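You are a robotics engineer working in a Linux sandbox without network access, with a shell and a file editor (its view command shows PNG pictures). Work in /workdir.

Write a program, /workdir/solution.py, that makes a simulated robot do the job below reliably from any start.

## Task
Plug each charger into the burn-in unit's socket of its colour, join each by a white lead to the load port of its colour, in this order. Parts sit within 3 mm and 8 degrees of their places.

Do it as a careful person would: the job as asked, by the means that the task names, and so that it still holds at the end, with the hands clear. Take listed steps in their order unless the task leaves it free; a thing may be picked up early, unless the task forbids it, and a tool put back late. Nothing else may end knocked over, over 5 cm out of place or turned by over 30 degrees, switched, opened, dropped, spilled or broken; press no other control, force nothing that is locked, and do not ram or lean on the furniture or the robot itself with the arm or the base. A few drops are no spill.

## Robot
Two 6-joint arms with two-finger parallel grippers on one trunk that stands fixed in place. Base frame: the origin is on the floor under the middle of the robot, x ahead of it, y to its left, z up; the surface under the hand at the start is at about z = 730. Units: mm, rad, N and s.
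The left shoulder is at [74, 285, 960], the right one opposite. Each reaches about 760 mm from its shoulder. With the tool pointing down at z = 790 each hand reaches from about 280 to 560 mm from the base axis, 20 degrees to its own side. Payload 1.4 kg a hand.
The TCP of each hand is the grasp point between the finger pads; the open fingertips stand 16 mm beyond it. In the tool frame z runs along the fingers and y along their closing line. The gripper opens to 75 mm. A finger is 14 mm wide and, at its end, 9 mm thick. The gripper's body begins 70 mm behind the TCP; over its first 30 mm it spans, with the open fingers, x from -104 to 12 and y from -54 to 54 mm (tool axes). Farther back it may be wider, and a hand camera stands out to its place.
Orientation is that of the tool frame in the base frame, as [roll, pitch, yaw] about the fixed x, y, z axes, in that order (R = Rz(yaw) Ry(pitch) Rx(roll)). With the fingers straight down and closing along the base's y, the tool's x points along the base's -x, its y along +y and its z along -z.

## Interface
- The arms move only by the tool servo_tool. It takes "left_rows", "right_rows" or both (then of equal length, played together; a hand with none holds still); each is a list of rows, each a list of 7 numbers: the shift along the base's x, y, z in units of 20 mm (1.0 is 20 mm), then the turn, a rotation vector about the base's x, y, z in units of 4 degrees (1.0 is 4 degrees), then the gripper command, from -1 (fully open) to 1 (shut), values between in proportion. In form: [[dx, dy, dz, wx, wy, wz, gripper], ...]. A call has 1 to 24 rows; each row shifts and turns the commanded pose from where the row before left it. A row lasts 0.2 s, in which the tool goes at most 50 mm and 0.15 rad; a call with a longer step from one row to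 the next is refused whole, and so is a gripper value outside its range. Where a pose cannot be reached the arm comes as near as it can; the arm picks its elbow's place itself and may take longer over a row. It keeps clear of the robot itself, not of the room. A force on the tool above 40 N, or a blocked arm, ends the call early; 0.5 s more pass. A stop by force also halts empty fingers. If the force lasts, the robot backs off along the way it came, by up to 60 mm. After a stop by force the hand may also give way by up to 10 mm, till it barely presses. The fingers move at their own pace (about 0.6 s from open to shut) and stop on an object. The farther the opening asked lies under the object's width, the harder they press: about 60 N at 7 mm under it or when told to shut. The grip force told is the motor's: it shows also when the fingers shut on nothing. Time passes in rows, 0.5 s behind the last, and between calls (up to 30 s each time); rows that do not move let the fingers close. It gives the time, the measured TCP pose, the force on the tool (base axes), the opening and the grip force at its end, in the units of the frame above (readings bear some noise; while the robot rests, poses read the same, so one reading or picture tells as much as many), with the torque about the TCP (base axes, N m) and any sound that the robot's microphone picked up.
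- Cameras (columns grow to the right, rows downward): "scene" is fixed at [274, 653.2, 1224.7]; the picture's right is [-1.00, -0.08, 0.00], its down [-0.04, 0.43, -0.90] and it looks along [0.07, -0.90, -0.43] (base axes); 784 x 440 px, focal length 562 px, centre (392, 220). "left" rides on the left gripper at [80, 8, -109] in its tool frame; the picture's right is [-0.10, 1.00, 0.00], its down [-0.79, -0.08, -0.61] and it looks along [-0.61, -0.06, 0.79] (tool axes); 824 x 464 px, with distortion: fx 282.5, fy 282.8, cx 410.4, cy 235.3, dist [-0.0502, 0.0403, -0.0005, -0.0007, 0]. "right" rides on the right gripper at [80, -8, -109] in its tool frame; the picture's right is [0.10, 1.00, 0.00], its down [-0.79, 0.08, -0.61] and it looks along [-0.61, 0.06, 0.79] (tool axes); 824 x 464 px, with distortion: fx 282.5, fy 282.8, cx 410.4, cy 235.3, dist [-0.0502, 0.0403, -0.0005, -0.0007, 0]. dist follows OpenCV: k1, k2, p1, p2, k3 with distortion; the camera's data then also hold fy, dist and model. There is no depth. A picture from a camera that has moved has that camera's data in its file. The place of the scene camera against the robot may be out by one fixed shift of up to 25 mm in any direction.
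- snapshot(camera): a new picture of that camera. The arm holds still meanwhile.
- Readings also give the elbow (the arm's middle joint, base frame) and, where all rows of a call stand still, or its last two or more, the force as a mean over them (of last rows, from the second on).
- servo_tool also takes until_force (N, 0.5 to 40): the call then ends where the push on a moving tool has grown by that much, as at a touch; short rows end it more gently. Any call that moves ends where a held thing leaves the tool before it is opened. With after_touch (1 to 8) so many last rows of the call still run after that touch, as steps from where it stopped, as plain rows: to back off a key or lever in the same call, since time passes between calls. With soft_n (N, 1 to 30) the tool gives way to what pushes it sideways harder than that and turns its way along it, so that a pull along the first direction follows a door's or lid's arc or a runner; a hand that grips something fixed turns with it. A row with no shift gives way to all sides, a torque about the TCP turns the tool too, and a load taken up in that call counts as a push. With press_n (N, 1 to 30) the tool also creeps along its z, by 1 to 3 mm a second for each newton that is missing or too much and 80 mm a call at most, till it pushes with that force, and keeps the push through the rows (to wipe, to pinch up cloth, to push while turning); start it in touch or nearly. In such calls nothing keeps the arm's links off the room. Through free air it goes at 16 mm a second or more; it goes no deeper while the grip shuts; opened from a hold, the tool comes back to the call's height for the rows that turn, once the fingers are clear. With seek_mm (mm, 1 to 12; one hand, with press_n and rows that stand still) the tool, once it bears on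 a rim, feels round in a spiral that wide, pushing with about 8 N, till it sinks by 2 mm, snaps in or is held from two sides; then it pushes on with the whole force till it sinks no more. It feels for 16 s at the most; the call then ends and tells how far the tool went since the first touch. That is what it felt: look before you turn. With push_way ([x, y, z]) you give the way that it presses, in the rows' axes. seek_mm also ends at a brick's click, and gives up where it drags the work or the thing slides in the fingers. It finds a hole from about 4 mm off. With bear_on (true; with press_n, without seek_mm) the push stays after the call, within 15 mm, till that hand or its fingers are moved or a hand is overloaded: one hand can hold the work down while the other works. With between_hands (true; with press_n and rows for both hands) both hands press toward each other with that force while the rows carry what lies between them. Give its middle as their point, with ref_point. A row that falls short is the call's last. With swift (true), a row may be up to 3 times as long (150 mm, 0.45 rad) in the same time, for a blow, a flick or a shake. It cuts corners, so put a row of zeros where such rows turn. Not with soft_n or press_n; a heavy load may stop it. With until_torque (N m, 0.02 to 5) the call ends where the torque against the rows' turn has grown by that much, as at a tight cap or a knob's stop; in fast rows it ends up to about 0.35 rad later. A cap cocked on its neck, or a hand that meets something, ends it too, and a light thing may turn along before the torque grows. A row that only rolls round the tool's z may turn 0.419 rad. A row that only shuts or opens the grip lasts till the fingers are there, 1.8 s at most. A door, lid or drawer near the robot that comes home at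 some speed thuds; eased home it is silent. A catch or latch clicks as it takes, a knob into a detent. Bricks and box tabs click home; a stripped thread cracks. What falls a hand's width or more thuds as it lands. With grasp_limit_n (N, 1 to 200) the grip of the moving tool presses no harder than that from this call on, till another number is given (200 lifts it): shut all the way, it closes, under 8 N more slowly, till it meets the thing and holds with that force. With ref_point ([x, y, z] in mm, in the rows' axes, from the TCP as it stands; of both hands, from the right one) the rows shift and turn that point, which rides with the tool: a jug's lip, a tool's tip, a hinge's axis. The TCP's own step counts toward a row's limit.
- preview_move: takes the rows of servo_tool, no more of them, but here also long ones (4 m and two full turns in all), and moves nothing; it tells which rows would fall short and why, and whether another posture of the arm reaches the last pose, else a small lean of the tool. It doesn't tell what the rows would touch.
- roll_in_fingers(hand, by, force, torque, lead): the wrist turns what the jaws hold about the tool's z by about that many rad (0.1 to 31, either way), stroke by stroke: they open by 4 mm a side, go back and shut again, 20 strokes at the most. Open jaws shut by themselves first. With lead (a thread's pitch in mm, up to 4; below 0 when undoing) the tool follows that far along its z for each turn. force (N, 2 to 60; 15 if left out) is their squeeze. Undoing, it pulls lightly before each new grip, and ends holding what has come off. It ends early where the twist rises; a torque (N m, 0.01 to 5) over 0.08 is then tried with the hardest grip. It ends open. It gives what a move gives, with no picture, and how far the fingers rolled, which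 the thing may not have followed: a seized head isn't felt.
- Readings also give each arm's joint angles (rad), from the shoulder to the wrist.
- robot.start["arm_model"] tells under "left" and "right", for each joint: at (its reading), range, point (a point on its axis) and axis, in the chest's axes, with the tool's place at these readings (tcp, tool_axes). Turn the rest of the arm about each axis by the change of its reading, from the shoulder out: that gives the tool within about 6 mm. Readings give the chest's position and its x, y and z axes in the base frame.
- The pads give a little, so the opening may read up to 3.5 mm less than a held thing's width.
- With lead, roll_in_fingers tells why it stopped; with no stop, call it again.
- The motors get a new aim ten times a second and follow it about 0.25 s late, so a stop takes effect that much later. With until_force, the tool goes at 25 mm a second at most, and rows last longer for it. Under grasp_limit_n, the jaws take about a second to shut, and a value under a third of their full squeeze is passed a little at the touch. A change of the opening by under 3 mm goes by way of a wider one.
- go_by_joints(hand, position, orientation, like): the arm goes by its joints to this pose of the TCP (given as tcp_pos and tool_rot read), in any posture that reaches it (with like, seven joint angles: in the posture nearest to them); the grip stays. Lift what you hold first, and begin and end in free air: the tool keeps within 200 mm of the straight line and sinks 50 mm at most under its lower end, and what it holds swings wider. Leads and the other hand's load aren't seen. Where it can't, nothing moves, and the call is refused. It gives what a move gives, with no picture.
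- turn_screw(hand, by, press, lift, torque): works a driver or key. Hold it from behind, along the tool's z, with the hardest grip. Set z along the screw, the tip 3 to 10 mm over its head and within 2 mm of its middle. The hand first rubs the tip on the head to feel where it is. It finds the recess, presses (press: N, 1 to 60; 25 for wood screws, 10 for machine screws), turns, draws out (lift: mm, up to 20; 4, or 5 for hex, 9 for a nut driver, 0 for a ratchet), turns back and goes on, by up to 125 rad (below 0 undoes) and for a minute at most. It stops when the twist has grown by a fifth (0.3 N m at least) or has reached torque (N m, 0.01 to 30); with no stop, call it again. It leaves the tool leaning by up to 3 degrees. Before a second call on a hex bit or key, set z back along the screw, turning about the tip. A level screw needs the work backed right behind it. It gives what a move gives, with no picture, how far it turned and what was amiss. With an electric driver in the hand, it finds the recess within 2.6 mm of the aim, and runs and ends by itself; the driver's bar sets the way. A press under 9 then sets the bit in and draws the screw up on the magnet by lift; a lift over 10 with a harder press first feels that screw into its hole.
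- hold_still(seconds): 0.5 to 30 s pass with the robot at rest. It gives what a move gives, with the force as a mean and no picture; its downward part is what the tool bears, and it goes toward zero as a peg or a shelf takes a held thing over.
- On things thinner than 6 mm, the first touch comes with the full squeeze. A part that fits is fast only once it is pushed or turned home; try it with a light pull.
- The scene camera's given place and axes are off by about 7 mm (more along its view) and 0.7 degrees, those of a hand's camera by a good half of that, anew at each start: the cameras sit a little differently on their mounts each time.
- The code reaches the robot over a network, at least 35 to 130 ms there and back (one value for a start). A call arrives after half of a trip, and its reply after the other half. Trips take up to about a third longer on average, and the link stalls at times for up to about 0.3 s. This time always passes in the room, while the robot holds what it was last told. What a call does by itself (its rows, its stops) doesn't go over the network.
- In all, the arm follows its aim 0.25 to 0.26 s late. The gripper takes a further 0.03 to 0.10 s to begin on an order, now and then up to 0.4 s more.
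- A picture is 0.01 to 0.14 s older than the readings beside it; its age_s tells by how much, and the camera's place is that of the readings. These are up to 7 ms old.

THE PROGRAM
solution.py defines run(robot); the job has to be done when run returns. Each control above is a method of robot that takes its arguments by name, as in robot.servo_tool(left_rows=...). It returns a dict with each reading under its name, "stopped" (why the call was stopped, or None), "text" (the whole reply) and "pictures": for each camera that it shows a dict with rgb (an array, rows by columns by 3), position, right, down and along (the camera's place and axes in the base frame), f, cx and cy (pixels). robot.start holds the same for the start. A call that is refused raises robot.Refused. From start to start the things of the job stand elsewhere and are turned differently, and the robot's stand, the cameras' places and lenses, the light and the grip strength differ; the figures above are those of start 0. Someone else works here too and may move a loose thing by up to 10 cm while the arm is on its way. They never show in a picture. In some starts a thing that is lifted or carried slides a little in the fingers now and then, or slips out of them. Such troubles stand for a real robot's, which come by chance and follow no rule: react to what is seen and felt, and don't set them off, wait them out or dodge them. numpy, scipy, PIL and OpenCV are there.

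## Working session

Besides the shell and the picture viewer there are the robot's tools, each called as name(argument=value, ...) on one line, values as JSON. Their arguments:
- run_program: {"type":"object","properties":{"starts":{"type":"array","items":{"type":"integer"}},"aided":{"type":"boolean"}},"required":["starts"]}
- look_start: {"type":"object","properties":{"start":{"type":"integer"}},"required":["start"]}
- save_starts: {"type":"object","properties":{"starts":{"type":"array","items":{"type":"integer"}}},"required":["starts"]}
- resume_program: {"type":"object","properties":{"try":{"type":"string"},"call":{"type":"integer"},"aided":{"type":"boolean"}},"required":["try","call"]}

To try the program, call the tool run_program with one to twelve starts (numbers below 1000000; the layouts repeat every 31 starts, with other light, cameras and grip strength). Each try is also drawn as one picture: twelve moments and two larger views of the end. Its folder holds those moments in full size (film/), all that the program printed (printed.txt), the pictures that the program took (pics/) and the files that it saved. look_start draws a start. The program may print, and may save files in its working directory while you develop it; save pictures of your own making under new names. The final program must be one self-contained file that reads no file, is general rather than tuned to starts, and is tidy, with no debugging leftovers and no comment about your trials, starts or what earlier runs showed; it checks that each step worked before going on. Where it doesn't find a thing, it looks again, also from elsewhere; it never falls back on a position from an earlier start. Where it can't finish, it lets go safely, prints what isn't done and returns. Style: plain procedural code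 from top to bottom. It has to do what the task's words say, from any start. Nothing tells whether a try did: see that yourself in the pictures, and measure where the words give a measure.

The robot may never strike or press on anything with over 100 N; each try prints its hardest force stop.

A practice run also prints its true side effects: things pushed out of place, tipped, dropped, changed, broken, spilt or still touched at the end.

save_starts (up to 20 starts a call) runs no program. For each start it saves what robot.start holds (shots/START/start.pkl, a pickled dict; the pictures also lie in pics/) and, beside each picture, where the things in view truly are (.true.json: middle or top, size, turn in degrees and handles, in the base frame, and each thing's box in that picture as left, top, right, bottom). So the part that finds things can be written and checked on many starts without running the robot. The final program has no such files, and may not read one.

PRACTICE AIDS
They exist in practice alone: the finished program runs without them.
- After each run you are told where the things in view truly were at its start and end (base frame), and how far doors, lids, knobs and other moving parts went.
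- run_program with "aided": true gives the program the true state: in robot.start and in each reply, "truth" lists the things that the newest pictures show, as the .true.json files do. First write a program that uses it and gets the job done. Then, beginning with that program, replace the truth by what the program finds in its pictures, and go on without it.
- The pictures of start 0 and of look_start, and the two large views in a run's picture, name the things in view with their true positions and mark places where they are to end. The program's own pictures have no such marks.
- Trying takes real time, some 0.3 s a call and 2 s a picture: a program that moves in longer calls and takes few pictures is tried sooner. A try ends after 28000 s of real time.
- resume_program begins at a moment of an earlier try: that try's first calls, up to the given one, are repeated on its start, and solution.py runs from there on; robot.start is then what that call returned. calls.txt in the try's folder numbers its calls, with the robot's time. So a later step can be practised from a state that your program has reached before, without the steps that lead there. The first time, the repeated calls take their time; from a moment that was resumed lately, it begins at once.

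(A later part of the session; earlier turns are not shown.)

```bash
cd /workdir && cat dev/find.py
```

```text
# ---------------------------------------------------------------- finding things on the table

MAP_CORNER = np.array([-380, -420])
MAP_POINTS = np.dstack(np.mgrid[0:380, 0:860]) + MAP_CORNER
MAP_X, MAP_Y = MAP_POINTS[..., 0], MAP_POINTS[..., 1]


def top_view(pic, image, height):
    """An image laid onto a level plane: one cell a millimetre, rows along the unit's x, columns along its y."""
    points = apply(inv(pic["camera"]), np.dstack([MAP_POINTS, np.full(MAP_X.shape, height)]))
    pixels = project(pic, points)
    seen = in_view(pic, pixels) & (np.linalg.norm(points, axis=2) < np.minimum(2.2 * points[..., 2], 520))
    return sample(np.float32(image), pixels) * seen


def on_map(image, points):
    """Values of a map under points of the unit's frame."""
    cells = np.clip(np.round(points[..., :2] - MAP_CORNER), 0, np.subtract(MAP_X.shape, 1)).astype(int)
    return image[cells[..., 0], cells[..., 1]]


def paleness(pic):
    """From 0 on the mat to 1 on white things, whatever the light."""
    surround = cv2.medianBlur(np.uint8(pic["layers"]["bright"]), 61).astype(np.float32)
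    return np.clip(pic["layers"]["white"] / np.clip(surround, 0.6 * pic["light"], 1.3 * pic["light"]) - 0.7, 0, 1)


def lying(kind, x, y, heading):
    return pose((x, y, SIZES[kind][1] / 2), (0, 0, heading))


def middle_of(thing):
    return apply(thing["pose"], (-LENGTHS[thing["kind"]] / 2, 0, 0))


def best_lying(pic, guesses):
    """Of several guesses at a lying thing, the one that fits the picture best, with its pose refined."""
    results = []
    for guess in guesses:
        length = LENGTHS[guess["kind"]]
        expected = inv(pic["camera"]) @ guess["pose"] @ pose((length / 2, 0, 0))
        T, share = fit(pic, outline_of(guess, "off mat"), expected, expected, (15, 15, 0.7, 0.5, 0.5, 12), (6, 5, 4, 3, 2, 1.5))
        axis = project(pic, apply(T, np.linspace((-length - 20, 0, 0), (20, 0, 0), 20)))
        merit = share * (1 + in_view(pic, axis).mean()) / 2
        if guess["kind"] == "charger":  # Its white cap tells the back from the front.
            cap = project(pic, apply(T, np.linspace((1 - length, -8, 8.5), (1 - length, 8, 8.5), 9)))[None]
            low, high = (sample(pic["layers"][layer], cap) for layer in ("white", "bright"))
            merit += 0.5 * np.mean(np.clip((2 * low - high) / pic["light"], 0, 1) * in_view(pic, cap))
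        results.append(dict(guess, pose=pic["camera"] @ T, share=share, merit=merit))
    return max(results, key=lambda thing: thing["merit"])


def plug_pattern(heading):
    """What a plug and the first of its cable look like from above, about the middle of its body."""
    x, y = np.moveaxis(np.dstack(np.mgrid[-36:37, -36:37]) @ pose(turn=(0, 0, heading))[:2, :2], 2, 0)
    y = np.abs(y)
    body, cable = (np.abs(x) < 12) & (y < 5.5), (x < -13) & (x > -32) & (y < 2.5)
    around = (np.abs(x) < 12) & (y > 12) & (y < 16) | (x < -19) & (x > -32) & (y > 6) & (y < 11) | (x > 26) & (x < 34) & (y < 6)
    return np.float32(0.65 * body / body.sum() + 0.35 * cable / cable.sum() - 0.7 * around / around.sum())


def find_plugs(pic):
    """The plugs that lie in view."""
    pale = top_view(pic, paleness(pic), 7)
    matches = np.array([cv2.filter2D(pale, -1, plug_pattern(heading)) for heading in range(0, 360, 10)])
    best = matches.max(0)
    found = []
    for i, j in np.argwhere((best > 0.7) & (best == cv2.dilate(best, np.ones((13, 13)))) & (MAP_X < -12)):
        heading = 10 * np.argmax(matches[:, i, j])
        found.append(best_lying(pic, [{"kind": kind, "pose": lying(kind, *MAP_POINTS[i, j], heading)} for kind in PLUG_BODIES]))
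    return found


def hue_offset(rgb, hue):
    hsv = cv2.cvtColor(np.float32(rgb), cv2.COLOR_RGB2HSV)
    return np.where(hsv[..., 1] > 0.2, np.abs((hsv[..., 0] - hue + 180) % 360 - 180), 180)


def find_chargers(pic, colour):
    """The chargers of a colour that lie in view."""
    patches = (top_view(pic, hue_offset(pic["rgb"], HUES[colour]) < 18, 14) > 0.5) & (MAP_X < -8) & (MAP_Y < UNIT_LEFT + 90)
    patches = cv2.morphologyEx(np.uint8(patches), cv2.MORPH_OPEN, np.ones((9, 9)))
    stats, middles = cv2.connectedComponentsWithStats(patches)[2:]
    found = []
    for area, middle in zip(stats[1:, cv2.CC_STAT_AREA], middles[1:, ::-1] + MAP_CORNER):
        if 700 < area < 4000:
            found.append(best_lying(pic, [{"kind": "charger", "colour": colour, "pose": lying("charger", *middle, heading)}
                                          for heading in range(0, 360, 30)]))
            top = np.array([[(x, y, 10) for x in range(-34, -8, 4) for y in range(-9, 10, 3)]])
            pixels = project(pic, apply(inv(pic["camera"]) @ found[-1]["pose"], top))
            found[-1]["rgb"] = sample(pic["rgb"], pixels)[:, np.argsort(~in_view(pic, pixels)[0], kind="stable")[:25]]
    return found


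def one_of_each(chargers, colours):
    """The chargers that best go with these colours, each given its colour."""
    offsets = np.reshape([np.median(hue_offset(thing["rgb"], HUES[colour])) for thing in chargers for colour in colours], (len(chargers), len(colours)))
    merits = np.reshape([thing["merit"] for thing in chargers], (-1, 1))
    pairs = zip(*linear_sum_assignment(np.minimum(offsets, 30) ** 2 - 500 * merits))
    return [dict(chargers[i], colour=colours[j]) for i, j in pairs if offsets[i, j] < 22]


def bay_colours(pic):
    """The colour of each bay's panel, from left to right."""
    spots = np.array([[(0, y + across, up) for across in range(-60, 25, 3) for up in (39, 53)] for y in BAYS])
    pixels = project(pic, apply(inv(pic["camera"]), spots))
    rgb, seen = sample(pic["rgb"], pixels), in_view(pic, pixels)
    votes = np.array([np.sum((hue_offset(rgb, hue) < 16) & seen, 1) for hue in HUES.values()])
    return [list(HUES)[k] for k in linear_sum_assignment(votes.T, maximize=True)[1]]


def cable_tracks(pic, plug, shortest=175, longest=285):
    """Where smooth white tracks end that start at a plug, unless told of about a lead's length: x, y, heading and cost."""
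    pale = cv2.GaussianBlur(top_view(pic, paleness(pic), 2), (0, 0), 1)
    eye = pic["camera"][:3, 3]
    behind = apply(plug, [(-PLUG_LENGTH - 6, 0, 0), (-PLUG_LENGTH - 10, 0, 0)]) - eye
    first, second = (eye + behind * (2 - eye[2]) / behind[:, 2:])[:, :2]
    tracks = np.array([[*second, np.arctan2(*(second - first)[::-1]), 0]])
    bends = np.radians([-28, -14, -6, 0, 6, 14, 28])
    ends = []
    for length in range(0, longest, 3):
        bend = np.tile(bends, len(tracks))
        tracks = np.repeat(tracks, len(bends), 0)
        tracks[:, 2] += bend
        tracks[:, :2] += 3 * np.c_[np.cos(tracks[:, 2]), np.sin(tracks[:, 2])]
        tracks[:, 3] += 1 - np.minimum(on_map(pale, tracks) / 0.6, 1) + 4 * bend ** 2
        tracks = tracks[np.argsort(tracks[:, 3])]
        distinct = np.unique(np.round(tracks[:, :3] / (2, 2, 0.2)), axis=0, return_index=True)[1]
        tracks = tracks[np.sort(distinct)[:800]]
        if length > shortest:
            ends.append(tracks)
    return np.vstack(ends)


def lead_cost(tracks, plug):
    """How far the best of these tracks is from being a cable that runs into this lying plug."""
    apart = np.linalg.norm(tracks[:, :2] - apply(plug, (-PLUG_LENGTH - 10, 0, 0))[:2], axis=1)
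    askew = 1 - np.cos(tracks[:, 2] - np.radians(heading_of(plug)))
    return np.min(tracks[:, 3] + np.maximum(apart - 3, 0) / 2 + 10 * askew)


def paint_thing(image, thing, margin, value):
    corners = apply(thing["pose"], box_of(thing["kind"], margin))
    paint(image, (corners[:, :2] - MAP_CORNER)[:, ::-1], value)


def height_map(table, leave_out):
    """How high things stand on the table, all but one."""
    heights = table["clutter"].copy()
    for thing in sorted(table["lying"] + table["plugged"], key=lambda thing: thing["pose"][2, 3]):
        if thing is not leave_out:
            top = thing["pose"][2, 3] + SIZES[thing["kind"]][1] / 2
            paint_thing(heights, thing, 1, top)
            if thing["kind"] != "charger":
                tail = apply(thing["pose"], PLUG_TAIL)[:, :2]
                if sum(other["colour"] == thing.get("colour") for other in table["plugged"]) == 3:
                    tail = np.vstack([tail, tail * (0, 1) - (130, 0)])  # A joined lead arches out from its sockets.
                paint(heights, (tail - MAP_CORNER)[:, ::-1], top - 2)
    return heights


def read_table(pics, colours, plugged):
    """What pictures from above show: the lying things, the bare mat and the height of whatever else is there."""
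    found = []
    pics = [without(pic, inv(pic["camera"]), plugged) for pic in pics]
    for pic in pics:
        finds = find_plugs(pic) + [thing for colour in colours for thing in find_chargers(pic, colour)]
        finds = [thing for thing in finds if thing["share"] > 0.4 and thing["merit"] > (0.8 if "colour" in thing else 0.55)]
        cables = top_view(without(pic, inv(pic["camera"]), finds), paleness(pic), 2) > 0.6
        found += [dict(thing, cables=cables) for thing in finds]
    things = []
    for thing in sorted(found, key=lambda t: -t["merit"]):
        others = things + [part for part in plugged if part["kind"] == "charger"]
        apart = [np.linalg.norm((middle_of(thing) - middle_of(other))[:2]) / SIZES[other["kind"]][0] for other in others]
        if min(apart, default=1) > 0.75:
            things.append(thing)
    chargers = one_of_each([thing for thing in things if thing["kind"] == "charger"], colours)
    things = chargers + [thing for thing in things if thing["kind"] != "charger"]
    seen = np.any([top_view(pic, pic["clear"], 0) > 0.5 for pic in pics], 0)
    bare = np.any([cv2.erode(top_view(pic, pic["on mat"], 0), np.ones((5, 5))) > 0.5 for pic in pics], 0)
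    beside = (MAP_Y > UNIT_LEFT) | (MAP_Y < UNIT_RIGHT)
    bulky = cv2.morphologyEx(np.uint8(seen & ~bare & beside), cv2.MORPH_OPEN, np.ones((25, 25)))
    for thing in things:
        bulky[np.linalg.norm(MAP_POINTS - middle_of(thing)[:2], axis=2) < 40] = 0
    clutter = bulky * (30 + cv2.distanceTransform(bulky, cv2.DIST_L2, 3))
    clutter[-1, ~beside[-1]] = UNIT_TOP
    table = {"pics": pics, "lying": things, "plugged": plugged, "bare": bare, "clutter": clutter}
    P_("  table", show(table))  #D
    return table


def free_places(table, thing, near, least_x, keep_clear):
    """A few places with room for a thing and the fingers, best first, none before the sockets at keep_clear."""
    kind, bare = thing["kind"], np.uint8(table["bare"])
    paint_thing(bare, dict(thing, pose=thing["pose"] @ pose((TIPS[kind], 0, 0))), 6, 1)
    paint_thing(bare, thing, 9, 1)
    bare[height_map(table, thing) > 0] = 0
    cost = np.linalg.norm((MAP_POINTS - near) * (1.5, 1), axis=2) + np.linalg.norm(MAP_POINTS - thing["pose"][:2, 3], axis=2) / 4
    for aside, ahead, penalty in ((21, 12, 50), (14, 6, 100), (4, 2, np.inf)):
        left, behind = int(SIZES[kind][0] / 2 + aside), int(LENGTHS[kind] + 4)
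        kernel = np.ones((behind + int(TIPS[kind] + ahead), 2 * left))
        cost[cv2.erode(bare, kernel, anchor=(left, behind)) == 0] += penalty
    cost[(MAP_X < least_x) | (MAP_X > -28) | (MAP_Y > UNIT_LEFT - 22) | (MAP_Y < UNIT_RIGHT)] = np.inf
    for y in keep_clear:
        cost[(np.abs(MAP_Y - y) < 52) & (MAP_X > -105)] = np.inf
    places = []
    while len(places) < 6 and np.isfinite(cost.min()):
        places.append((cost.min(), MAP_POINTS.reshape(-1, 2)[np.argmin(cost)]))
        cost[np.linalg.norm(MAP_POINTS - places[-1][1], axis=2) < 35] = np.inf
    return places
```

```bash
cd /workdir && cat dev/ctl.py
```

```text
# ---------------------------------------------------------------- arms

STIFFNESS = np.array([300, 300, 300, 300, 12, 12, 12]) * 1000.0
TRUNK_FRONT = 212.0
ERROR_SPREAD = np.array([1000, 1000, 1000, 0.3, 0.3, 2, 0.7, 0.7, 0.001, 1.5, 5, 5, 5])
FIX_SPREAD = np.array([2, 2, 2, 0.4, 0.4, 0.4])


def tool_pose(shift, tilt, yaw=0.0):
    """The tool with its fingers down, leaning ahead by tilt."""
    return pose(shift, (0, 0, yaw)) @ pose(turn=(0, 180 - tilt, 0))


def take_readings(arm, reply):
    name = arm["name"]
    arm["read"] = pose(reply[name + "_tcp_pos"])
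    arm["read"][:3, :3] = Rotation.from_euler("xyz", reply[name + "_tool_rot"]).as_matrix()
    arm["opening"] = reply[name + "_grip_width"]
    arm["angles"] = np.degrees(reply[name + "_joint angles"])
    arm["heard"] += str(reply.get("heard", ""))
    arm["time"] = reply["time_s"]
    arm["force"] = np.array(reply[name + "_contact_force"])  #D


def new_arm(robot, name, plugged):
    arm = {"robot": robot, "name": name, "side": 1 if name == "left" else -1, "plugged": plugged,
           "grip": -1.0, "fixes": [], "errors": np.zeros(13), "failed grasps": [], "heard": ""}
    take_readings(arm, robot.start)
    arm["aim"] = arm["read"]
    return arm


def row_between(arm, start, goal):
    return np.r_[difference(goal, start) / (20, 20, 20, 4, 4, 4), arm["grip"]]


def follow(arm, goals, step=30.0, **options):
    """Lead the command through poses in the base frame; False if the arm was stopped or fell short."""
    rows = []
    for goal in goals:
        row = row_between(arm, arm["aim"], goal)
        n = int(1 + max(np.linalg.norm(row[:3]) * 20 / step, np.linalg.norm(row[3:6]) * 4 / 6))
        rows += [[*(row[:6] / n).tolist(), arm["grip"]]] * n
        arm["aim"] = goal
    for k in range(0, len(rows), 24):
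        reply = arm["robot"].servo_tool(**{arm["name"] + "_rows": rows[k:k + 24]}, **options)
        take_readings(arm, reply)
        if reply["stopped"] or "out of reach" in reply["text"]:
            P_(arm["robot"].n, "   STOP", arm["name"], note(arm["robot"])[:200], arm["force"])  #D
            arm["aim"] = arm["read"]
            return False
    return True


def travel(arm, *goals, step=30.0):
    """Go from where the tool has got to through poses in the base frame, and come to rest at the last."""
    arm["aim"] = arm["read"]
    return follow(arm, goals + goals[-1:] * 2, step)


def set_opening(arm, opening, wait=True):
    arm["grip"] = float(np.clip(1 - opening / 37.5, -1, 1))
    if wait:
        follow(arm, [arm["aim"]] * 2)


def holds(arm):
    return arm["grip"] == 1 and arm["opening"] > 0.8


def chain(arm, angles):
    """The tool's pose at these joint angles, and how it shifts and turns for a degree of each joint."""
    model = arm["robot"].start["arm_model"][arm["name"]]
    T, axes, points = np.eye(4), [], []
    for angle, at, point, axis in zip(angles, model["at"], model["point"], model["axis"]):
        axes.append(T[:3, :3] @ axis)
        points.append(apply(T, point))
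        T = T @ pose(point, (angle - np.degrees(at)) * np.array(axis)) @ pose(-np.array(point))
    tool = pose(model["tcp"])
    tool[:3, :3] = np.transpose(model["tool_axes"])
    tool, axes[2] = T @ tool, np.zeros(3)  # The third of the seven joints that are told doesn't move.
    return tool, np.hstack([np.radians(np.cross(axes, tool[:3, 3] - points)), axes]).T


def to_unit(arm):
    """The learnt pose of the readings' frame in the unit's."""
    return pose(arm["errors"][:3], arm["errors"][3:6])


def skew(arm, angles):
    """How the learnt offsets of the joints set the tool off from its reading, in its own axes."""
    return inv(chain(arm, angles)[0]) @ chain(arm, angles + arm["errors"][6:])[0]


def learn_errors(arm):
    """Refine the unit's place and the joints' offsets so that they explain the fixes."""
    for robust in (0, 0, 1, 1) if len(arm["fixes"]) < 3 else (1, 1):
        weights, pull = np.diag(ERROR_SPREAD ** -2), -arm["errors"] / ERROR_SPREAD ** 2
        for angles, read, true in arm["fixes"]:
            T = to_unit(arm) @ read @ skew(arm, angles)
            turns = np.vstack([np.radians(np.cross(np.eye(3), T[:3, 3] - arm["errors"][:3])).T, np.eye(3)])
            J = np.hstack([np.eye(6, 3), turns, chain(arm, angles + arm["errors"][6:])[1]]) / FIX_SPREAD[:, None]
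            miss = difference(true, T) / FIX_SPREAD
            trust = 1 / (1 + robust * miss @ miss / 12)
            weights, pull = weights + trust * J.T @ J, pull + trust * J.T @ miss
        arm["errors"] = arm["errors"] + np.linalg.solve(weights, pull)


def note_fix(arm, true, sure):
    """Note where the tool truly is in the unit's frame; a sure fix at a new posture is also learnt from."""
    if sure and all(np.abs(arm["angles"] - fix[0]).max() > 7 for fix in arm["fixes"]):
        arm["fixes"].append((arm["angles"], arm["read"], true))
        learn_errors(arm)
    arm["miss"] = difference(true, to_unit(arm) @ arm["read"] @ skew(arm, arm["angles"]))


def in_unit(arm):
    """Where the tool truly is in the unit's frame."""
    return moved(to_unit(arm) @ arm["read"] @ skew(arm, arm["angles"]), arm["miss"])


def in_base(arm, T):
    """The reading at which the tool truly stands at a pose in the unit's frame."""
    goal, angles, scale = inv(to_unit(arm)) @ moved(T, -arm["miss"]), arm["angles"], np.repeat((1, 4), 3)
    shift = chain(arm, angles)[0] @ inv(arm["read"])
    for _ in range(8):
        tool, J = chain(arm, angles + arm["errors"][6:])
        J, miss = J * scale[:, None], difference(shift @ goal, tool) * scale
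        step = np.linalg.solve(J.T @ J + 0.1 * np.eye(7), J.T @ miss)
        angles = angles + step / max(1, np.abs(step).max() / 25)
    return goal @ inv(skew(arm, angles))


def unit_place(arms):
    """Where the middle of the unit's face is in the base frame."""
    return in_base(arms["right"], tool_pose((0, 0, 0), 40))[:2, 3]


def go(arm, *goals, step=30.0):
    """Go through poses in the unit's frame and come to rest at the last."""
    return travel(arm, *[in_base(arm, goal) for goal in goals], step=step)


def in_reach(arm, *goals):
    """Whether the arm gets through poses in the unit's frame, with some way to spare about the last."""
    park(arm["other"])
    last = goals[-1]
    spare = [pose((x, y, 0)) @ pose(last[:3, 3], (0, 0, turn)) @ pose(-last[:3, 3]) @ last
             for x, y, turn in ((10, -10 * arm["side"], 6), (-8, 0, -6))]
    poses = [arm["read"]] + [in_base(arm, goal) for goal in [*goals, *spare]]
    if any((T @ arm["mount"])[0, 3] < TRUNK_FRONT for T in poses[1:-2]):
        return False
    rows = [row_between(arm, a, b).tolist() for a, b in zip(poses, poses[1:])]
    try:
        return "every row is in reach" in arm["robot"].preview_move(**{arm["name"] + "_rows": rows})["text"]
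    except arm["robot"].Refused:
        return False


def rise(arm):
    """Draw the hand up, clear of all that is on the table."""
    height = in_unit(arm)[2, 3] if arm["fixes"] else np.inf
    if height < 90:
        go(arm, raised(in_unit(arm), 95 - height))


def park(arm):
    goal = tool_pose((300, 330 * arm["side"], 970), 0)
    for _ in range(3):
        if np.linalg.norm(arm["read"][:3, 3] - goal[:3, 3]) > 25:
            rise(arm)
            travel(arm, goal)


def touch_down(arm, goal):
    """Lower the hand to a pose in the unit's frame, the last of the way slowly, till it meets the table."""
    arm["aim"], goal = arm["read"], in_base(arm, goal)
    heights = np.r_[np.linspace(max(arm["read"][2, 3] - goal[2, 3], 5), 5, 5), np.arange(4.4, -6.5, -0.6)]
    follow(arm, [raised(goal, height) for height in heights], until_force=6)


def wound_up(arm, force, tip):
    """How far the command must lead the tool, in tool axes, for its soft joints to push with a force at a tip."""
    tool, J = chain(arm, arm["angles"])
    torques = np.degrees(J[:3].T @ force) + J[3:].T @ np.cross(tool[:3, :3] @ tip, force)
    return inv(tool) @ chain(arm, arm["angles"] + np.degrees(torques / STIFFNESS))[0]

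# ---------------------------------------------------------------- looking

def photo(arm):
    pic = dict(arm["robot"].snapshot(camera=arm["name"])["pictures"][arm["name"]])
    add_layers(pic)
    return pic


def look(arm):
    """A picture, with the camera's pose in the unit's frame as the unit's face shows it."""
    pic = photo(arm)
    hide_hand(pic, inv(arm["mount"]), arm["opening"])
    camera = in_unit(arm) @ arm["mount"]
    spread = (15, 15, 15, 2, 2 if camera[2, 3] > 75 else 0.05, 2)  # From low down the face hardly shows the pitch.
    searches = [((0, 0, 0), 1.5, (0,))] + [(shift, 5, range(-4, 5)) for shift in [(0, 0, 0), *10 * np.eye(3), *-10 * np.eye(3)]]
    T, share, enough = None, 0, 0.7 if holds(arm) else 0.92  # A held part hides some of the face.
    for shift, span, rolls in searches:
        start = slide_onto(pic, unit_outline, inv(pose(shift) @ camera), span, rolls)
        for _ in range(2):
            face = without(pic, start, arm["plugged"].values())
            start, agreed = fit(face, unit_outline, start, inv(camera), spread, (6, 4, 4, 3, 3, 2, 1.5))
            if T is None or agreed > share + 0.01:
                T, share = start, agreed
            if share > enough:
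                break
        if share > enough:
            break
    pic["fixed"] = share > 0.55
    if pic["fixed"]:
        note_fix(arm, inv(T) @ inv(arm["mount"]), share > 0.8)
    pic["camera"] = in_unit(arm) @ arm["mount"]
    pic["note"] = "U%.2f %.1f" % (share, np.linalg.norm(inv(T)[:3, 3] - camera[:3, 3]))  #D
    return pic


def get_bearings(arm):
    """Find the unit, and where the camera truly sits on the hand; gives the picture, or None without the unit."""
    y, yaw = (40, -15) if arm["name"] == "left" else (-190, 0)
    for x, aside, z in ((380, 0, 890), (350, -60, 920), (400, 50, 880), (330, 0, 960)):
        travel(arm, tool_pose((x, y + aside, z), 50, yaw))
        pic = photo(arm)
        told = inv(told_camera(pic)) @ arm["read"]
        outline = finger_outline(arm["opening"])
        starts = [slide_onto(pic, outline, pose((0, 0, farther)) @ told, 5) for farther in range(-12, 13, 4)]
        T, fingers = best_of(fit(pic, outline, start, told, (8, 8, 8, 0.3, 0.3, 0.3), (4, 3, 2, 1.5, 1.5)) for start in starts)
        unit, share = search_unit(pic)
        P_("bearings %.2f %.2f" % (fingers, share), six(inv(T)))  #D
        if share > 0.75 and fingers > 0.65:
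            arm["mount"], pic["camera"] = inv(T), inv(unit)
            note_fix(arm, inv(unit) @ T, True)
            return pic
    return None


def survey(arms, thorough):
    """Pictures of the table from above by the right hand's camera, from more places if thorough."""
    arm = arms["right"]
    park(arms["left"])
    rise(arm)
    set_opening(arm, 0, wait=False)
    places = [(330, 190, 130), (300, 90, 160), (330, 0, 130), (300, -110, 160), (330, -220, 130)]
    pics = []
    for x, y, z in places if thorough else places[1::2]:
        goal = tool_pose((x - unit_place(arms)[0], y, z), 10)
        if go(arm, goal) or go(arm, goal):
            pics.append(look(arm))
    P_(arm["robot"].n, "t=%d SURVEY" % arm["robot"].t, [p["note"] for p in pics])  #D
    return [pic for pic in pics if pic["fixed"]] or [look(arm)]
```

```bash
cd /workdir && cat dev/act.py; cat dev/rec.py
```

```text
# ---------------------------------------------------------------- picking up and laying down

FINGER_ROOM = 12.0


def grasp_of(kind, along, tilt, flip=0):
    """The tool's pose on a lying part, with the fingertips down on the table that far along it."""
    lean = np.radians(tilt)
    height = 16 * np.cos(lean) + 6.5 * np.sin(lean) - SIZES[kind][1] / 2
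    return pose((along, 0, 0), (0, 0, flip)) @ tool_pose((-16 * np.sin(lean), 0, height), tilt)


GRASPS = {"charger": grasp_of("charger", -24, 40), "wide": grasp_of("wide", -12, 40), "narrow": grasp_of("narrow", -15.5, 45)}


def hand_points(opening):
    """Points on the fingers and round the camera, in the tool's frame."""
    t = np.linspace(0, 1, 30)[:, None]
    lines = [np.add(tip, t * np.array(way)) + (0, opening / 2, 0) for tip, way in (
        ((-6.5, 0, 16), (-97, 0, -71)), ((-6.5, 3, 16), (-97, 22, -71)), ((6.5, 0, 16), (5, 0, -86)), ((6.5, 3, 16), (5, 22, -86)))]
    camera = [(80 + x, y, -109 + z) for x in (-14, 14) for y in (0, 12, 24) for z in (-14, 14)]
    half = np.vstack(lines + [camera])
    return np.vstack([half, half * (1, -1, 1)])


def overlap(table, thing, tool):
    """How many points of the hand, opened for a thing and at this pose, would be inside other things."""
    points = apply(tool, hand_points(SIZES[thing["kind"]][0] + FINGER_ROOM))
    heights = on_map(height_map(table, thing), points)
    return np.sum((heights > 0) & (points[:, 2] < heights + 2))


def crowding(table, thing, grasp):
    """How much is in the way of a grasp: other things, and cables that the fingertips would pinch too."""
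    tool, width = thing["pose"] @ grasp, SIZES[thing["kind"]][0]
    sweep = [(x, side * (width / 2 + y), 16) for x in range(-7, 14, 2) for y in range(1, 8) for side in (-1, 1)]
    return overlap(table, thing, tool) + on_map(thing["cables"], apply(tool, sweep)).sum() // 4


def hindrance(arm, table, thing, grasp):
    """How much speaks against a grasp: what is in its way, and that it has failed there before."""
    tool = thing["pose"] @ grasp
    return crowding(table, thing, grasp) + 5 * sum(np.abs(six(inv(tool) @ other)).max() < 8 for other in arm["failed grasps"])


def holds_squarely(arm, kind):
    return holds(arm) and abs(arm["opening"] + 1.3 - SIZES[kind][0]) < 1.8


def see_lying(arm, thing, place, afresh):
    """The pose of a lying thing in a new picture, if it is found near a place; afresh allows it to be farther off."""
    pic, outline = look(arm), outline_of(thing, "off mat")
    expected = inv(pic["camera"]) @ place
    start = slide_onto(pic, outline, expected, 5 if afresh else 1.5)
    if afresh:
        start = fit(pic, outline, start, expected, (15, 15, 0.7 if pic["fixed"] else 8, 0.5, 0.5, 10))[0]
        if np.linalg.norm((inv(expected) @ start)[:3, 3]) > 7:
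            expected = start
    T, share = fit(pic, outline, start, expected, (0.7, 3, 3, 0.5, 0.5, 4))
    if share < 0.5:  # A twisted cable may tip its plug.
        T, share = best_of(fit(pic, outline, start @ pose(turn=(roll, 0, 0)), expected, (2, 3, 3, 20, 10, 8)) for roll in (-20, 0, 20))
    seen = pic["camera"] @ T
    P_(arm["robot"].n, " pick", pic["note"], "q%.2f" % share, six(seen)[[0, 1, 2, 5]], "off", six(inv(seen) @ in_unit(arm) @ inv(arm["grasp"])), "F", arm["force"], truth_near(arm, place))  #D
    if share > 0.45:
        return pose(seen[:3, 3], (0, 0, heading_of(seen)))
    seen_twice = any(np.linalg.norm((tool - place)[:3, 3]) < 90 for tool in arm["failed grasps"])
    return place if seen_twice and pic["fixed"] else None  # What two surveys show is there, though hidden from here.


def straddle(arm, thing, grasp):
    """Bring the open fingers down on either side of a lying thing; gives its pose in the hand, or None."""
    width, height = SIZES[thing["kind"]]
    arm["grasp"] = grasp  #D
    set_opening(arm, width + FINGER_ROOM, wait=False)
    go(arm, raised(thing["pose"] @ grasp, 110), raised(thing["pose"] @ grasp, 65))
    place = see_lying(arm, thing, thing["pose"], True)
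    for attempt in range(5):
        if place is None or not go(arm, raised(place @ grasp, height + 5), step=12):
            return None
        place = see_lying(arm, thing, place, False)
        if place is None or np.linalg.norm((inv(place) @ in_unit(arm) @ inv(grasp))[:2, 3]) > 3.5 + attempt:
            continue
        touch_down(arm, place @ grasp)
        seen = see_lying(arm, thing, place, False)
        x, y, z, _, pitch, _ = six(grasp @ inv(in_unit(arm)) @ (place if seen is None else seen))
        if -2.5 < x < 4 and abs(y) < 5 and z > -5:
            P_("  straddled", np.array([x, y, z, pitch]))  #D
            return inv(grasp) @ pose((x, 0, min(z, 0)), (0, pitch, 0))
        if z < -5 and abs(y) < 3:  # A finger stands on something beside it.
            set_opening(arm, width + FINGER_ROOM / 2, wait=False)
    return None


def pick(arm, thing, grasp):
    """Take a lying thing and lift it; gives it with its pose in the hand, or None with the hand empty."""
    park(arm["other"])
    held = straddle(arm, thing, grasp)
    if held is not None:
        set_opening(arm, 0)
        P_("  gripped", arm["opening"])  #D
        by_cable = np.linalg.norm(apply(grasp, (0, 0, 16))[:2]) > LENGTHS[thing["kind"]]
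        if holds(arm) and by_cable == (arm["opening"] < 7.5):
            go(arm, raised(in_unit(arm), 30), step=10)
        else:
            let_go(arm)
    if holds(arm):
        return dict(thing, held=held)
    arm["failed grasps"].append(thing["pose"] @ grasp)
    return None


def carry(arm, goal):
    """Bring the tool to a pose over the things on the table."""
    here = in_unit(arm)
    go(arm, raised(here, max(0, 64 - here[2, 3])), raised(goal, max(0, 64 - goal[2, 3])), goal, step=20)


def let_go(arm):
    set_opening(arm, arm["opening"] + FINGER_ROOM + 1)
    here = in_unit(arm)
    back = -20 * unit_length(here[:3, 1] @ pose(turn=(0, 0, 90))[:3, :3])
    go(arm, pose(back * (1, 1, 0) + (0, 0, 35)) @ here, step=10)


def lay_down(arm, goal):
    """Set down what the hand holds, with the tool at about this pose, and let go."""
    carry(arm, raised(goal, 40))
    look(arm)
    if holds(arm):
        go(arm, raised(goal, 15), step=12)
        touch_down(arm, goal)
        let_go(arm)


def other_grasps(table, thing):
    """Ways to take a thing that is only to be moved: more upright, from its far end, or a plug by its sleeve or cable."""
    kind = thing["kind"]
    spots = [pose((along, 0, 0)) for along in ((-20,) if kind == "charger" else (-13, -33))]
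    for length in () if kind == "charger" else (15, 36):
        tracks = [cable_tracks(pic, thing["pose"], length - 1, length + 1)[0] for pic in table["pics"]]
        x, y, heading, cost = min(tracks, key=lambda track: track[3])
        if cost < 2:
            spots.append(inv(thing["pose"]) @ pose((x, y, thing["pose"][2, 3]), (0, 0, np.degrees(heading) + 180)))
    return [spot @ grasp_of(kind, 0, tilt, flip) for spot in spots for tilt, flip in ((20, 0), (0, 0), (40, 0), (20, 180), (0, 180))]


def set_aside(arms, table, thing, places):
    """Move a lying thing to one of some free places, turned toward the unit; False if no hand can."""
    kind, heading = thing["kind"], heading_of(thing["pose"])
    ways = [(arms[name], grasp) for grasp in other_grasps(table, thing) for name in ("right", "left")]
    for arm, grasp in sorted(ways, key=lambda way: hindrance(way[0], table, thing, way[1])):
        taken = thing["pose"] @ grasp
        goals = [lying(kind, *spot, heading * rest) @ grasp for rest in (0, 0.5) for _, spot in places]
        goals = [goal for goal in goals if overlap(table, thing, goal) <= 2]
        for goal in goals if goals and in_reach(arm, raised(taken, 110), taken) else []:
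            if in_reach(arm, raised(taken, 110), taken, raised(taken, 45), raised(goal, 45), goal):
                P_("SET ASIDE", arm["name"], kind, thing.get("colour"), six(thing["pose"])[[0, 1, 5]], six(goal @ inv(grasp))[[0, 1, 5]], six(grasp)[[0, 3, 4]], hindrance(arm, table, thing, grasp))  #D
                if pick(arm, thing, grasp):
                    lay_down(arm, goal)
                return True
    return False

# ---------------------------------------------------------------- plugging in

def tip_of(part):
    return part["held"] @ pose((TIPS[part["kind"]], 0, 0))


def see_in_hand(arm, part, seat):
    """Dip the part before its seat, with the mat behind it, and measure how it sits in the fingers; False if it won't do."""
    carry(arm, pose((-90, seat[1, 3], PORT_HEIGHT + 8), (0, 20, 0)) @ inv(tip_of(part)))
    pic = look(arm)
    outline, expected = outline_of(part, "off mat"), inv(arm["mount"]) @ part["held"]
    T, share = fit(pic, outline, expected, expected, (0.7, 0.5, 0.7, 0.3, 0.7, 0.3), (3, 2, 1.5))
    if share < 0.8 and holds(arm):
        starts = [expected @ pose((x, 0, z), (0, pitch, 0)) for x in (-6, 0, 6) for z in range(-6, 3, 2) for pitch in (-8, 0, 8)]
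        slid = best_of(fit(pic, outline, start, expected, (3, 0.5, 4, 0.3, 6, 0.3)) for start in starts)
        P_("  search %.2f %.2f" % (share, slid[1]), six(inv(expected) @ slid[0]))  #D
        if slid[1] > share + 0.15:
            T, share = slid
    P_(arm["robot"].n, " in hand q%.2f" % share, pic["note"], six(GRASPS[part["kind"]] @ part["held"])[[0, 2, 4]], "->", six(GRASPS[part["kind"]] @ arm["mount"] @ T), arm["opening"], truth_near(arm, pic["camera"] @ T), six(pic["camera"] @ T)[[2, 4]])  #D
    part["held"] = arm["mount"] @ T
    hand = apply(seat @ inv(part["held"]), hand_points(arm["opening"]))
    face = np.where(hand[:, 2] < PORT_HEIGHT + 12, seat[0, 3], np.where(hand[:, 2] < UNIT_TOP + 3, 0, np.inf))
    fits = np.all(hand[:, 0] < face - 1.5) and hand[:, 2].min() > 9
    _, _, sunk, _, tipped, _ = six(GRASPS[part["kind"]] @ part["held"])
    return pic["fixed"] and share > 0.4 and fits and sunk > -7 and abs(tipped) < 8.5 and holds_squarely(arm, part["kind"])


def tip_offset(arm, part, seat):
    """Where a new picture shows the part's tip: its depth in the socket and how far aside and above."""
    pic = look(arm)
    e = six(inv(seat) @ in_unit(arm) @ tip_of(part))
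    P_(arm["robot"].n, "  tip", pic["note"], e, "F", arm["force"], truth_near(arm, seat), arm["heard"])  #D
    return e[:3]


def press(arm, part, goal, steps):
    """Command the tool through steps: each a shift from a goal, in the unit's axes, and a force to push ahead with."""
    axes, tip = to_unit(arm)[:3, :3], tip_of(part)[:3, 3]
    follow(arm, [pose((x, y, z) @ axes) @ goal @ wound_up(arm, force * axes[0], tip) for x, y, z, force in steps])


def corrected(arm, goal, error):
    return pose(-np.array(error) @ to_unit(arm)[:3, :3]) @ goal


def find_mouth(arm, part, seat, wanted):
    """Peck at a socket, correcting the aim by sight, till the tip lands as wanted or enters; gives the aim and the depth."""
    side = 7 * np.sign(arm["angles"][0])  # The same run-up each time takes up the joints' play and friction alike.
    run_up = [(x, y, 0, 0) for x, y in ((-7, 0), (-11, 0), (-13, side), (-13, side), (-12, 0.4 * side), (-11, 0), (-8, 0), (-6, 0))]
    touch = [(x, 0, z, force) for x, z, force in (
        (-4, 0, 0), (-2, 0, 0), (0, 0, 0), (1, 0, 0), (1, 0, 1), (1, 0, 2), (1, 1, 3), (1, -1, 4), (1, 0, 4), (1, 0, 6), (1, 0, 8))]
    arm["aim"], goal = arm["read"], in_base(arm, seat @ inv(tip_of(part)))
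    press(arm, part, goal, [(-22, 0, 0, 0)] + 2 * run_up[1:] + [(-5, 0, 0, 0)] * 2)
    goal = corrected(arm, goal, tip_offset(arm, part, seat) - (-5, *wanted))
    face, arm["heard"] = 1.7, ""
    for peck in range(4):
        press(arm, part, goal, run_up + touch)
        depth, *miss = tip_offset(arm, part, seat) - (0, *wanted)
        if not -6 < depth < face + 1.8 or np.abs(miss).max() < 1.1 or peck == 3 or not holds(arm):
            return goal, depth
        face, goal = min(face, depth), corrected(arm, goal, 0.8 * np.r_[0, miss])


def push_home(arm, part, seat, goal, depth):
    """Push on, harder at each step, till the part snaps in or goes no deeper, then ease off; gives the depth."""
    force, stalls = 8, 0
    for _ in range(10):
        ahead, force = min(depth + 2, TIPS[part["kind"]]), min(force + 4, 20)
        press(arm, part, goal, [(depth, 0, 0, force - 2), (ahead, 0, 1, force - 1), (ahead, 0, -1, force), (ahead, 0, 0, force)])
        before, depth = depth, tip_offset(arm, part, seat)[0]
        stalls += force == 20 and depth - before < 0.4
        if "snap" in arm["heard"] or stalls > 2 * (depth > 4) or not holds(arm):
            break
        if depth - before > 2:
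            force -= 4
    press(arm, part, goal, [(depth, 0, 1.5 * (1 - share), force * share) for share in (0.75, 0.5, 0.25, 0, 0)])
    return depth


def insert(arm, part, seat):
    """Bring a held part into its socket, aiming a little elsewhere each time that fails; True if it is in far enough to stay."""
    for wanted in ((0, 0), (0, -1.3), (0, 1.3), (-0.8, -2.4), (0.8, 2.4)):
        if not (holds(arm) and see_in_hand(arm, part, seat)):
            return False
        goal, depth = find_mouth(arm, part, seat, wanted)
        blocked = depth <= -6 or not holds(arm)
        if not blocked:
            depth = push_home(arm, part, seat, goal, depth)
        if "snap" in arm["heard"] or depth > 4 + TIPS[part["kind"]] / 4:
            return True
        go(arm, pose((-max(12 + depth, 8), 0, 0)) @ in_unit(arm), step=4)
        if blocked:
            break
    return False


def seated_pose(pics, part):
    """The pose at which pictures show a part in its socket, home or not, or None."""
    outline, fits = outline_of(part), []
    for pic in pics:
        for out in (0, -TIPS[part["kind"]] / 3):
            expected = inv(pic["camera"]) @ part["pose"] @ pose((out, 0, 0))
            T, share = fit(pic, outline, expected, expected, (2, 1, 0.5, 1, 2, 2), (5, 4, 3, 2, 1.5))
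            fits.append((pic["camera"] @ T, (share + out / 50) * (np.linalg.norm((inv(expected) @ T)[:3, 3]) < 4)))
    seen, share = best_of(fits)
    P_("  seated?", part["kind"], pics[0]["note"], "q%.2f" % share, six(inv(part["pose"]) @ seen))  #D
    return seen if share > 0.45 else None


def is_home(seen, part):
    """A wide plug may droop with its charger, which from above looks like standing out, so it is given more slack."""
    return seen is not None and seen[0, 3] > part["pose"][0, 3] - (6 if part["kind"] == "wide" else 2.4)


def check_socket(arm, part):
    """Look at a socket from close by, then from farther back if need be; gives the pose of the part in it, or None."""
    for _ in range(3):
        seen = seated_pose([look(arm)], part)
        if seen is not None:
            return seen
        go(arm, pose((-15, 0, 20)) @ in_unit(arm))
    return None


def hover_over(arm, part):
    park(arm["other"])
    set_opening(arm, SIZES[part["kind"]][0] + FINGER_ROOM, wait=False)
    carry(arm, pose((-20, 0, 45)) @ part["pose"] @ GRASPS[part["kind"]])


def push_again(arm, part, seen):
    """Take a fresh hold of a part that stands in its socket, push it home and let go; False if there was no good hold."""
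    kind, seat = part["kind"], part["pose"]
    out = min(seen[0, 3] - seat[0, 3], 0)
    place = seat @ pose((out, 0, 0))
    P_("  PUSH AGAIN", out)  #D
    hover_over(arm, part)
    for height in (20, 0, 0):
        look(arm)
        go(arm, raised(place @ pose((-1, 0, 0)) @ GRASPS[kind], height), step=8)
    look(arm)
    set_opening(arm, 0)
    gripped = holds_squarely(arm, kind)
    if gripped:
        held, arm["heard"] = dict(part, held=inv(in_unit(arm)) @ place), ""
        push_home(arm, held, seat, corrected(arm, arm["aim"], (TIPS[kind] + out, 0, 0)), TIPS[kind] + out)
    let_go(arm)
    return gripped


def places_for(arms, table, thing, y, keep_clear):
    """Free places from which a thing can well be taken to the socket at y."""
    least_x = TRUNK_FRONT + 180 - unit_place(arms)[0]
    return free_places(table, thing, (-50 if thing["kind"] == "charger" else -120, y), least_x, keep_clear)


def arms_for(arms, seat):
    """The arms that can push well at a seat, the nearer first."""
    across = unit_place(arms)[1] + seat[1, 3]
    return [arm for arm in sorted(arms.values(), key=lambda arm: -across * arm["side"]) if across * arm["side"] > -50]


def fetch(arms, table, thing, seat, keep_clear, attempt):
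    """Bring a lying thing into a socket; gives the arm that holds it there, or None. One that lies awkwardly is only moved."""
    kind, grasp = thing["kind"], GRASPS[thing["kind"]]
    places, taken = places_for(arms, table, thing, seat[1, 3], keep_clear), thing["pose"] @ grasp
    arm = next((arm for arm in arms_for(arms, seat) if in_reach(arm, raised(taken, 110), taken)), None)
    P_("PLUG IN", kind, thing.get("colour"), six(thing["pose"])[[0, 1, 5]], "to", int(seat[1, 3]), arm and arm["name"], "overlap", arm and hindrance(arm, table, thing, grasp), "attempt", attempt)  #D
    if arm is None or hindrance(arm, table, thing, grasp) > 2 + attempt:
        if set_aside(arms, table, thing, places) or arm is None:
            return None
    part = pick(arm, thing, grasp)
    if part and insert(arm, part, seat):
        return arm
    if holds(arm):
        lay_down(arm, lying(kind, *places[0][1], 0) @ grasp if places else taken)
    return None


def plug_in(arms, table, part, thing, keep_clear, attempt):
    """One go at seating a part, which stands loose in its socket or lies as this thing; notes it as plugged once it is home."""
    arm, seen, firm = arms_for(arms, part["pose"])[0], None, False
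    if seated_pose(table["pics"], part) is not None:
        hover_over(arm, part)
        seen = check_socket(arm, part)
    if seen is None:
        arm = thing and fetch(arms, table, thing, part["pose"], keep_clear, attempt)
        if arm is None:
            return
        firm = "snap" in arm["heard"]
        let_go(arm)
        seen = check_socket(arm, part)
    if seen is not None and not (firm and is_home(seen, part)):
        firm = push_again(arm, part, seen)
        seen = check_socket(arm, part)
    if firm and is_home(seen, part):
        arm["plugged"][part["colour"], part["kind"]] = dict(part, pose=seen)

# ---------------------------------------------------------------- the job

TIME_LIMIT = 7200.0


def blocks(charger, y):
    """Whether a lying charger is in the way of another that goes into the socket at y."""
    corners = apply(charger["pose"], [(x, side, 0) for x in (0, -CHARGER_LENGTH) for side in (-17, 17)])
    return corners[:, 0].max() > -95 and corners[:, 1].min() < y + 28 and corners[:, 1].max() > y - 28


def look_over(arms, bays, plugged, thorough):
    """Survey the table; if thorough, also strike out the plugged parts that are no longer home."""
    if arms["right"]["time"] > TIME_LIMIT:
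        raise TimeoutError("it has taken too long")
    pics = survey(arms, thorough)
    for (colour, kind), part in reversed(list(plugged.items())) if thorough else []:
        covered = kind == "charger" and (colour, "wide") in plugged
        if not covered and not is_home(seated_pose(pics, part), part):
            P_("MISSING", colour, kind)  #D
            del plugged[colour, kind]
    loose = [colour for colour in bays if (colour, "charger") not in plugged]
    return read_table(pics, loose, list(plugged.values()))


def plug_chargers(arms, bays, plugged):
    """Plug in the chargers, first moving any that lie before another's socket."""
    attempts = dict.fromkeys(bays, 0)
    for _ in range(40):
        waiting = {colour: y for colour, y in bays.items() if (colour, "charger") not in plugged}
        if all(attempts[colour] > 7 for colour in waiting):
            return
        table = look_over(arms, bays, plugged, any(attempts[colour] > 1 for colour in waiting))
        chargers = {thing["colour"]: thing for thing in table["lying"] if thing["kind"] == "charger"}
        blockers = {colour: [other for other in chargers if colour in chargers and other != colour and blocks(chargers[other], y)]
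                    for colour, y in waiting.items()}
        clear_of = {colour: [y for other, y in waiting.items() if other != colour] for colour in waiting}
        ready = [colour for colour in waiting if not blockers[colour] and attempts[colour] <= 7]
        if ready:
            colour = min(ready, key=lambda colour: attempts[colour] - 2.5 * (colour not in chargers))  # A missing one is sought first.
            part = {"kind": "charger", "colour": colour, "pose": pose((-0.8, waiting[colour], PORT_HEIGHT))}
            plug_in(arms, table, part, chargers.get(colour), clear_of[colour], attempts[colour])
            attempts[colour] += 1
            continue
        places = {colour: places_for(arms, table, chargers[colour], waiting[colour], clear_of[colour])
                  for others in blockers.values() for colour in others}
        for colour in sorted((colour for colour in places if places[colour]), key=lambda colour: places[colour][0][0]):
            if set_aside(arms, table, chargers[colour], places[colour]):
                break


def lying_plugs(table, kind):
    """The lying plugs of a kind, from right to left."""
    return sorted((thing for thing in table["lying"] if thing["kind"] == kind), key=lambda thing: thing["pose"][1, 3])


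def other_end(table, seated, kind):
    """The lying plug of a kind that the cable from a seated one runs to, or None."""
    ends, costs = lying_plugs(table, kind), []
    for plug in [seated] + lying_plugs(table, seated["kind"]):
        tracks = [cable_tracks(pic, plug["pose"]) for pic in table["pics"]]
        costs.append([min(20, *[lead_cost(track, end["pose"]) for track in tracks]) for end in ends])
    P_("  costs", np.array(costs).round(1).tolist())  #D
    pairs = dict(zip(*linear_sum_assignment(costs)))
    traced = [costs[start][end] < 20 for start, end in pairs.items()]
    return ends[pairs[0]] if 0 in pairs and (traced[0] or len(ends) == len(costs) and all(traced[1:])) else None


def first_end(table, y, swap):
    """The end of the rightmost lying lead that goes first to the bay at y, or None."""
    from_left = all(plug["pose"][1, 3] > y - 12 for plug in lying_plugs(table, "narrow"))
    kinds = ("wide", "narrow") if from_left == swap else ("narrow", "wide")  # So the cable doesn't cross itself.
    ends = [plug for kind in kinds for plug in lying_plugs(table, kind)[:1]]
    handy = [end for end in ends if crowding(table, end, GRASPS[end["kind"]]) <= 2 and abs(heading_of(end["pose"])) < 65]
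    return next(iter(handy + ends), None)


def join_bay(arms, bays, plugged, colour):
    """Run a lead from a plugged-in charger to its load port."""
    attempts = {"wide": 0, "narrow": 0}
    while (colour, "charger") in plugged:
        kinds = [kind for kind in attempts if (colour, kind) not in plugged]
        tried = sum(attempts[kind] for kind in kinds)
        if not kinds or tried > 9:
            return
        seats = {"wide": plugged[colour, "charger"]["pose"] @ pose((-CHARGER_LENGTH, 0, 0)),
                 "narrow": pose((-0.8, bays[colour] + LOAD_OFFSET, PORT_HEIGHT))}
        before = len(plugged)
        table = look_over(arms, bays, plugged, tried > 1)
        if len(plugged) < before:
            continue
        if len(kinds) == 2:
            plug = first_end(table, bays[colour], swap=tried // 4 == 1)
            kind = plug["kind"] if plug else kinds[tried % 2]
        else:
            kind = kinds[0]
            plug = other_end(table, plugged[colour, "wide" if kind == "narrow" else "narrow"], kind)
        plug_in(arms, table, {"kind": kind, "colour": colour, "pose": seats[kind]}, plug, [], attempts[kind])
        attempts[kind] += 1


def do_job(arms, plugged):
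    for arm in arms.values():
        park(arm["other"])
        pic = get_bearings(arm)
        if pic is None:
            print("The burn-in unit was not found.")
            return
    bays = dict(zip(bay_colours(pic), BAYS))
    P_(bays)  #D
    for _ in range(3):
        plug_chargers(arms, bays, plugged)
        save_state("s1", arms["left"]["robot"], arms=arms, bays=bays, plugged=plugged)  #D
        for colour in reversed(bays):
            join_bay(arms, bays, plugged, colour)
        look_over(arms, bays, plugged, True)
        if len(plugged) == 3 * len(bays):
            return


def run(robot):
    plugged = {}
    arms = {name: new_arm(robot, name, plugged) for name in ("left", "right")}
    arms["left"]["other"], arms["right"]["other"] = arms["right"], arms["left"]
    try:
        do_job(arms, plugged)
    except Exception as error:
        P_(traceback.format_exc())  #D
        LIMIT[0] += 40  #D
        print("The work was broken off:", error)
    for arm in sorted(arms.values(), key=holds, reverse=True):
        if holds(arm):
            x, _, z = in_unit(arm)[:3, 3]
            lay_down(arm, pose((min(0, -110 - x), 0, 15 - z)) @ in_unit(arm))
        park(arm)
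    for colour in HUES:
        if (colour, "charger") not in plugged:
            print(f"Not done: the {colour} charger is not plugged in.")
        if (colour, "wide") not in plugged or (colour, "narrow") not in plugged:
            print(f"Not done: the {colour} charger is not joined to its load port.")
    if len(plugged) == 3 * len(HUES):
        print("All five chargers are plugged in and joined to their load ports.")

import pickle, time, os, traceback
np.set_printoptions(precision=1, suppress=True, linewidth=250)
class Rec:
    def __init__(s,robot):
        s.robot=robot; s.start=robot.start; s.Refused=robot.Refused; s.log=[]; s.n=0; s.t=0; s.moved=None; s.last=robot.start
    def __getattr__(s,name):
        f=getattr(s.robot,name)
        def call(**k):
            r=f(**k); s.n+=1; s.last=r; s.t=r.get('time_s',s.t); s.moved=r if name=='servo_tool' else s.moved
            s.log.append((name,k,{a:(b if a!='pictures' else {c:{x:y for x,y in p.items() if x!='rgb'} for c,p in b.items()}) for a,b in r.items()}))
            if s.n>LIMIT[0]: raise SystemError('call limit')
            return r
        return call
LIMIT=[1200]
def save_state(name,rb,**k):
    arms=k['arms']; k['arms']={h:{x:y for x,y in a.items() if x not in('robot','other')} for h,a in arms.items()}
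    pickle.dump(k,open(name+'.pkl','wb')); P_('STATE',name,'call',rb.n)
def load_state(f,rb):
    k=pickle.load(open(f,'rb'))
    for a in k['arms'].values(): a['robot']=rb
    A=k['arms']; A['left']['other'],A['right']['other']=A['right'],A['left']
    return k
work=run
def run(robot):
    rb=Rec(robot)
    try: work(rb)
    except Exception: P_(traceback.format_exc()); print('EXC')
    finally: pickle.dump((dict(rb.start,pictures=None),rb.log),open('log.pkl','wb')); P_('END',rb.n,rb.t)
LOG=[]
def P_(*a):
    if not LOG: LOG.append(open('out.txt','w'))
    print(*a,file=LOG[0],flush=True)
def note(rb):
    return ' | '.join(l for l in rb.moved['text'].split('\n') if not l.startswith(('left_','right_','chest','right joints','left joints','time_s')))
NT=[0]
def show(table):
    NT[0]+=1
    pickle.dump(dict(table,lying=[{k:v for k,v in t.items() if k!='cables'} for t in table['lying']],pics=[{k:v for k,v in p.items() if k not in('layers','on mat')} for p in table['pics']],clutter=np.uint8(np.minimum(table['clutter'],255))),open('table%02d.pkl'%NT[0],'wb'))
    return '#%d '%NT[0]+' '.join('%s(%d,%d,%d)%d'%(t.get('colour',t['kind'])[:2],*t['pose'][:2,3],heading_of(t['pose']),100*t['share']) for t in sorted(table['lying'],key=lambda t:(t['kind']!='charger',-t['pose'][1,3])))
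def truth_near(arm,T):
    ts=[t for t in arm['robot'].last.get('truth',[]) if 'lead' not in t['name']]
    if not ts: return ''
    p=in_base(arm,T@pose((-12,0,0)))[:3,3]; t=min(ts,key=lambda t:np.linalg.norm(t['centre']-p))
    return '%s%s y%s t%s'%(t['name'][:2],[int(v) for v in t['centre']],t.get('yaw',0)+90,t.get('tilt')) if np.linalg.norm(t['centre']-p)<45 else ''
```

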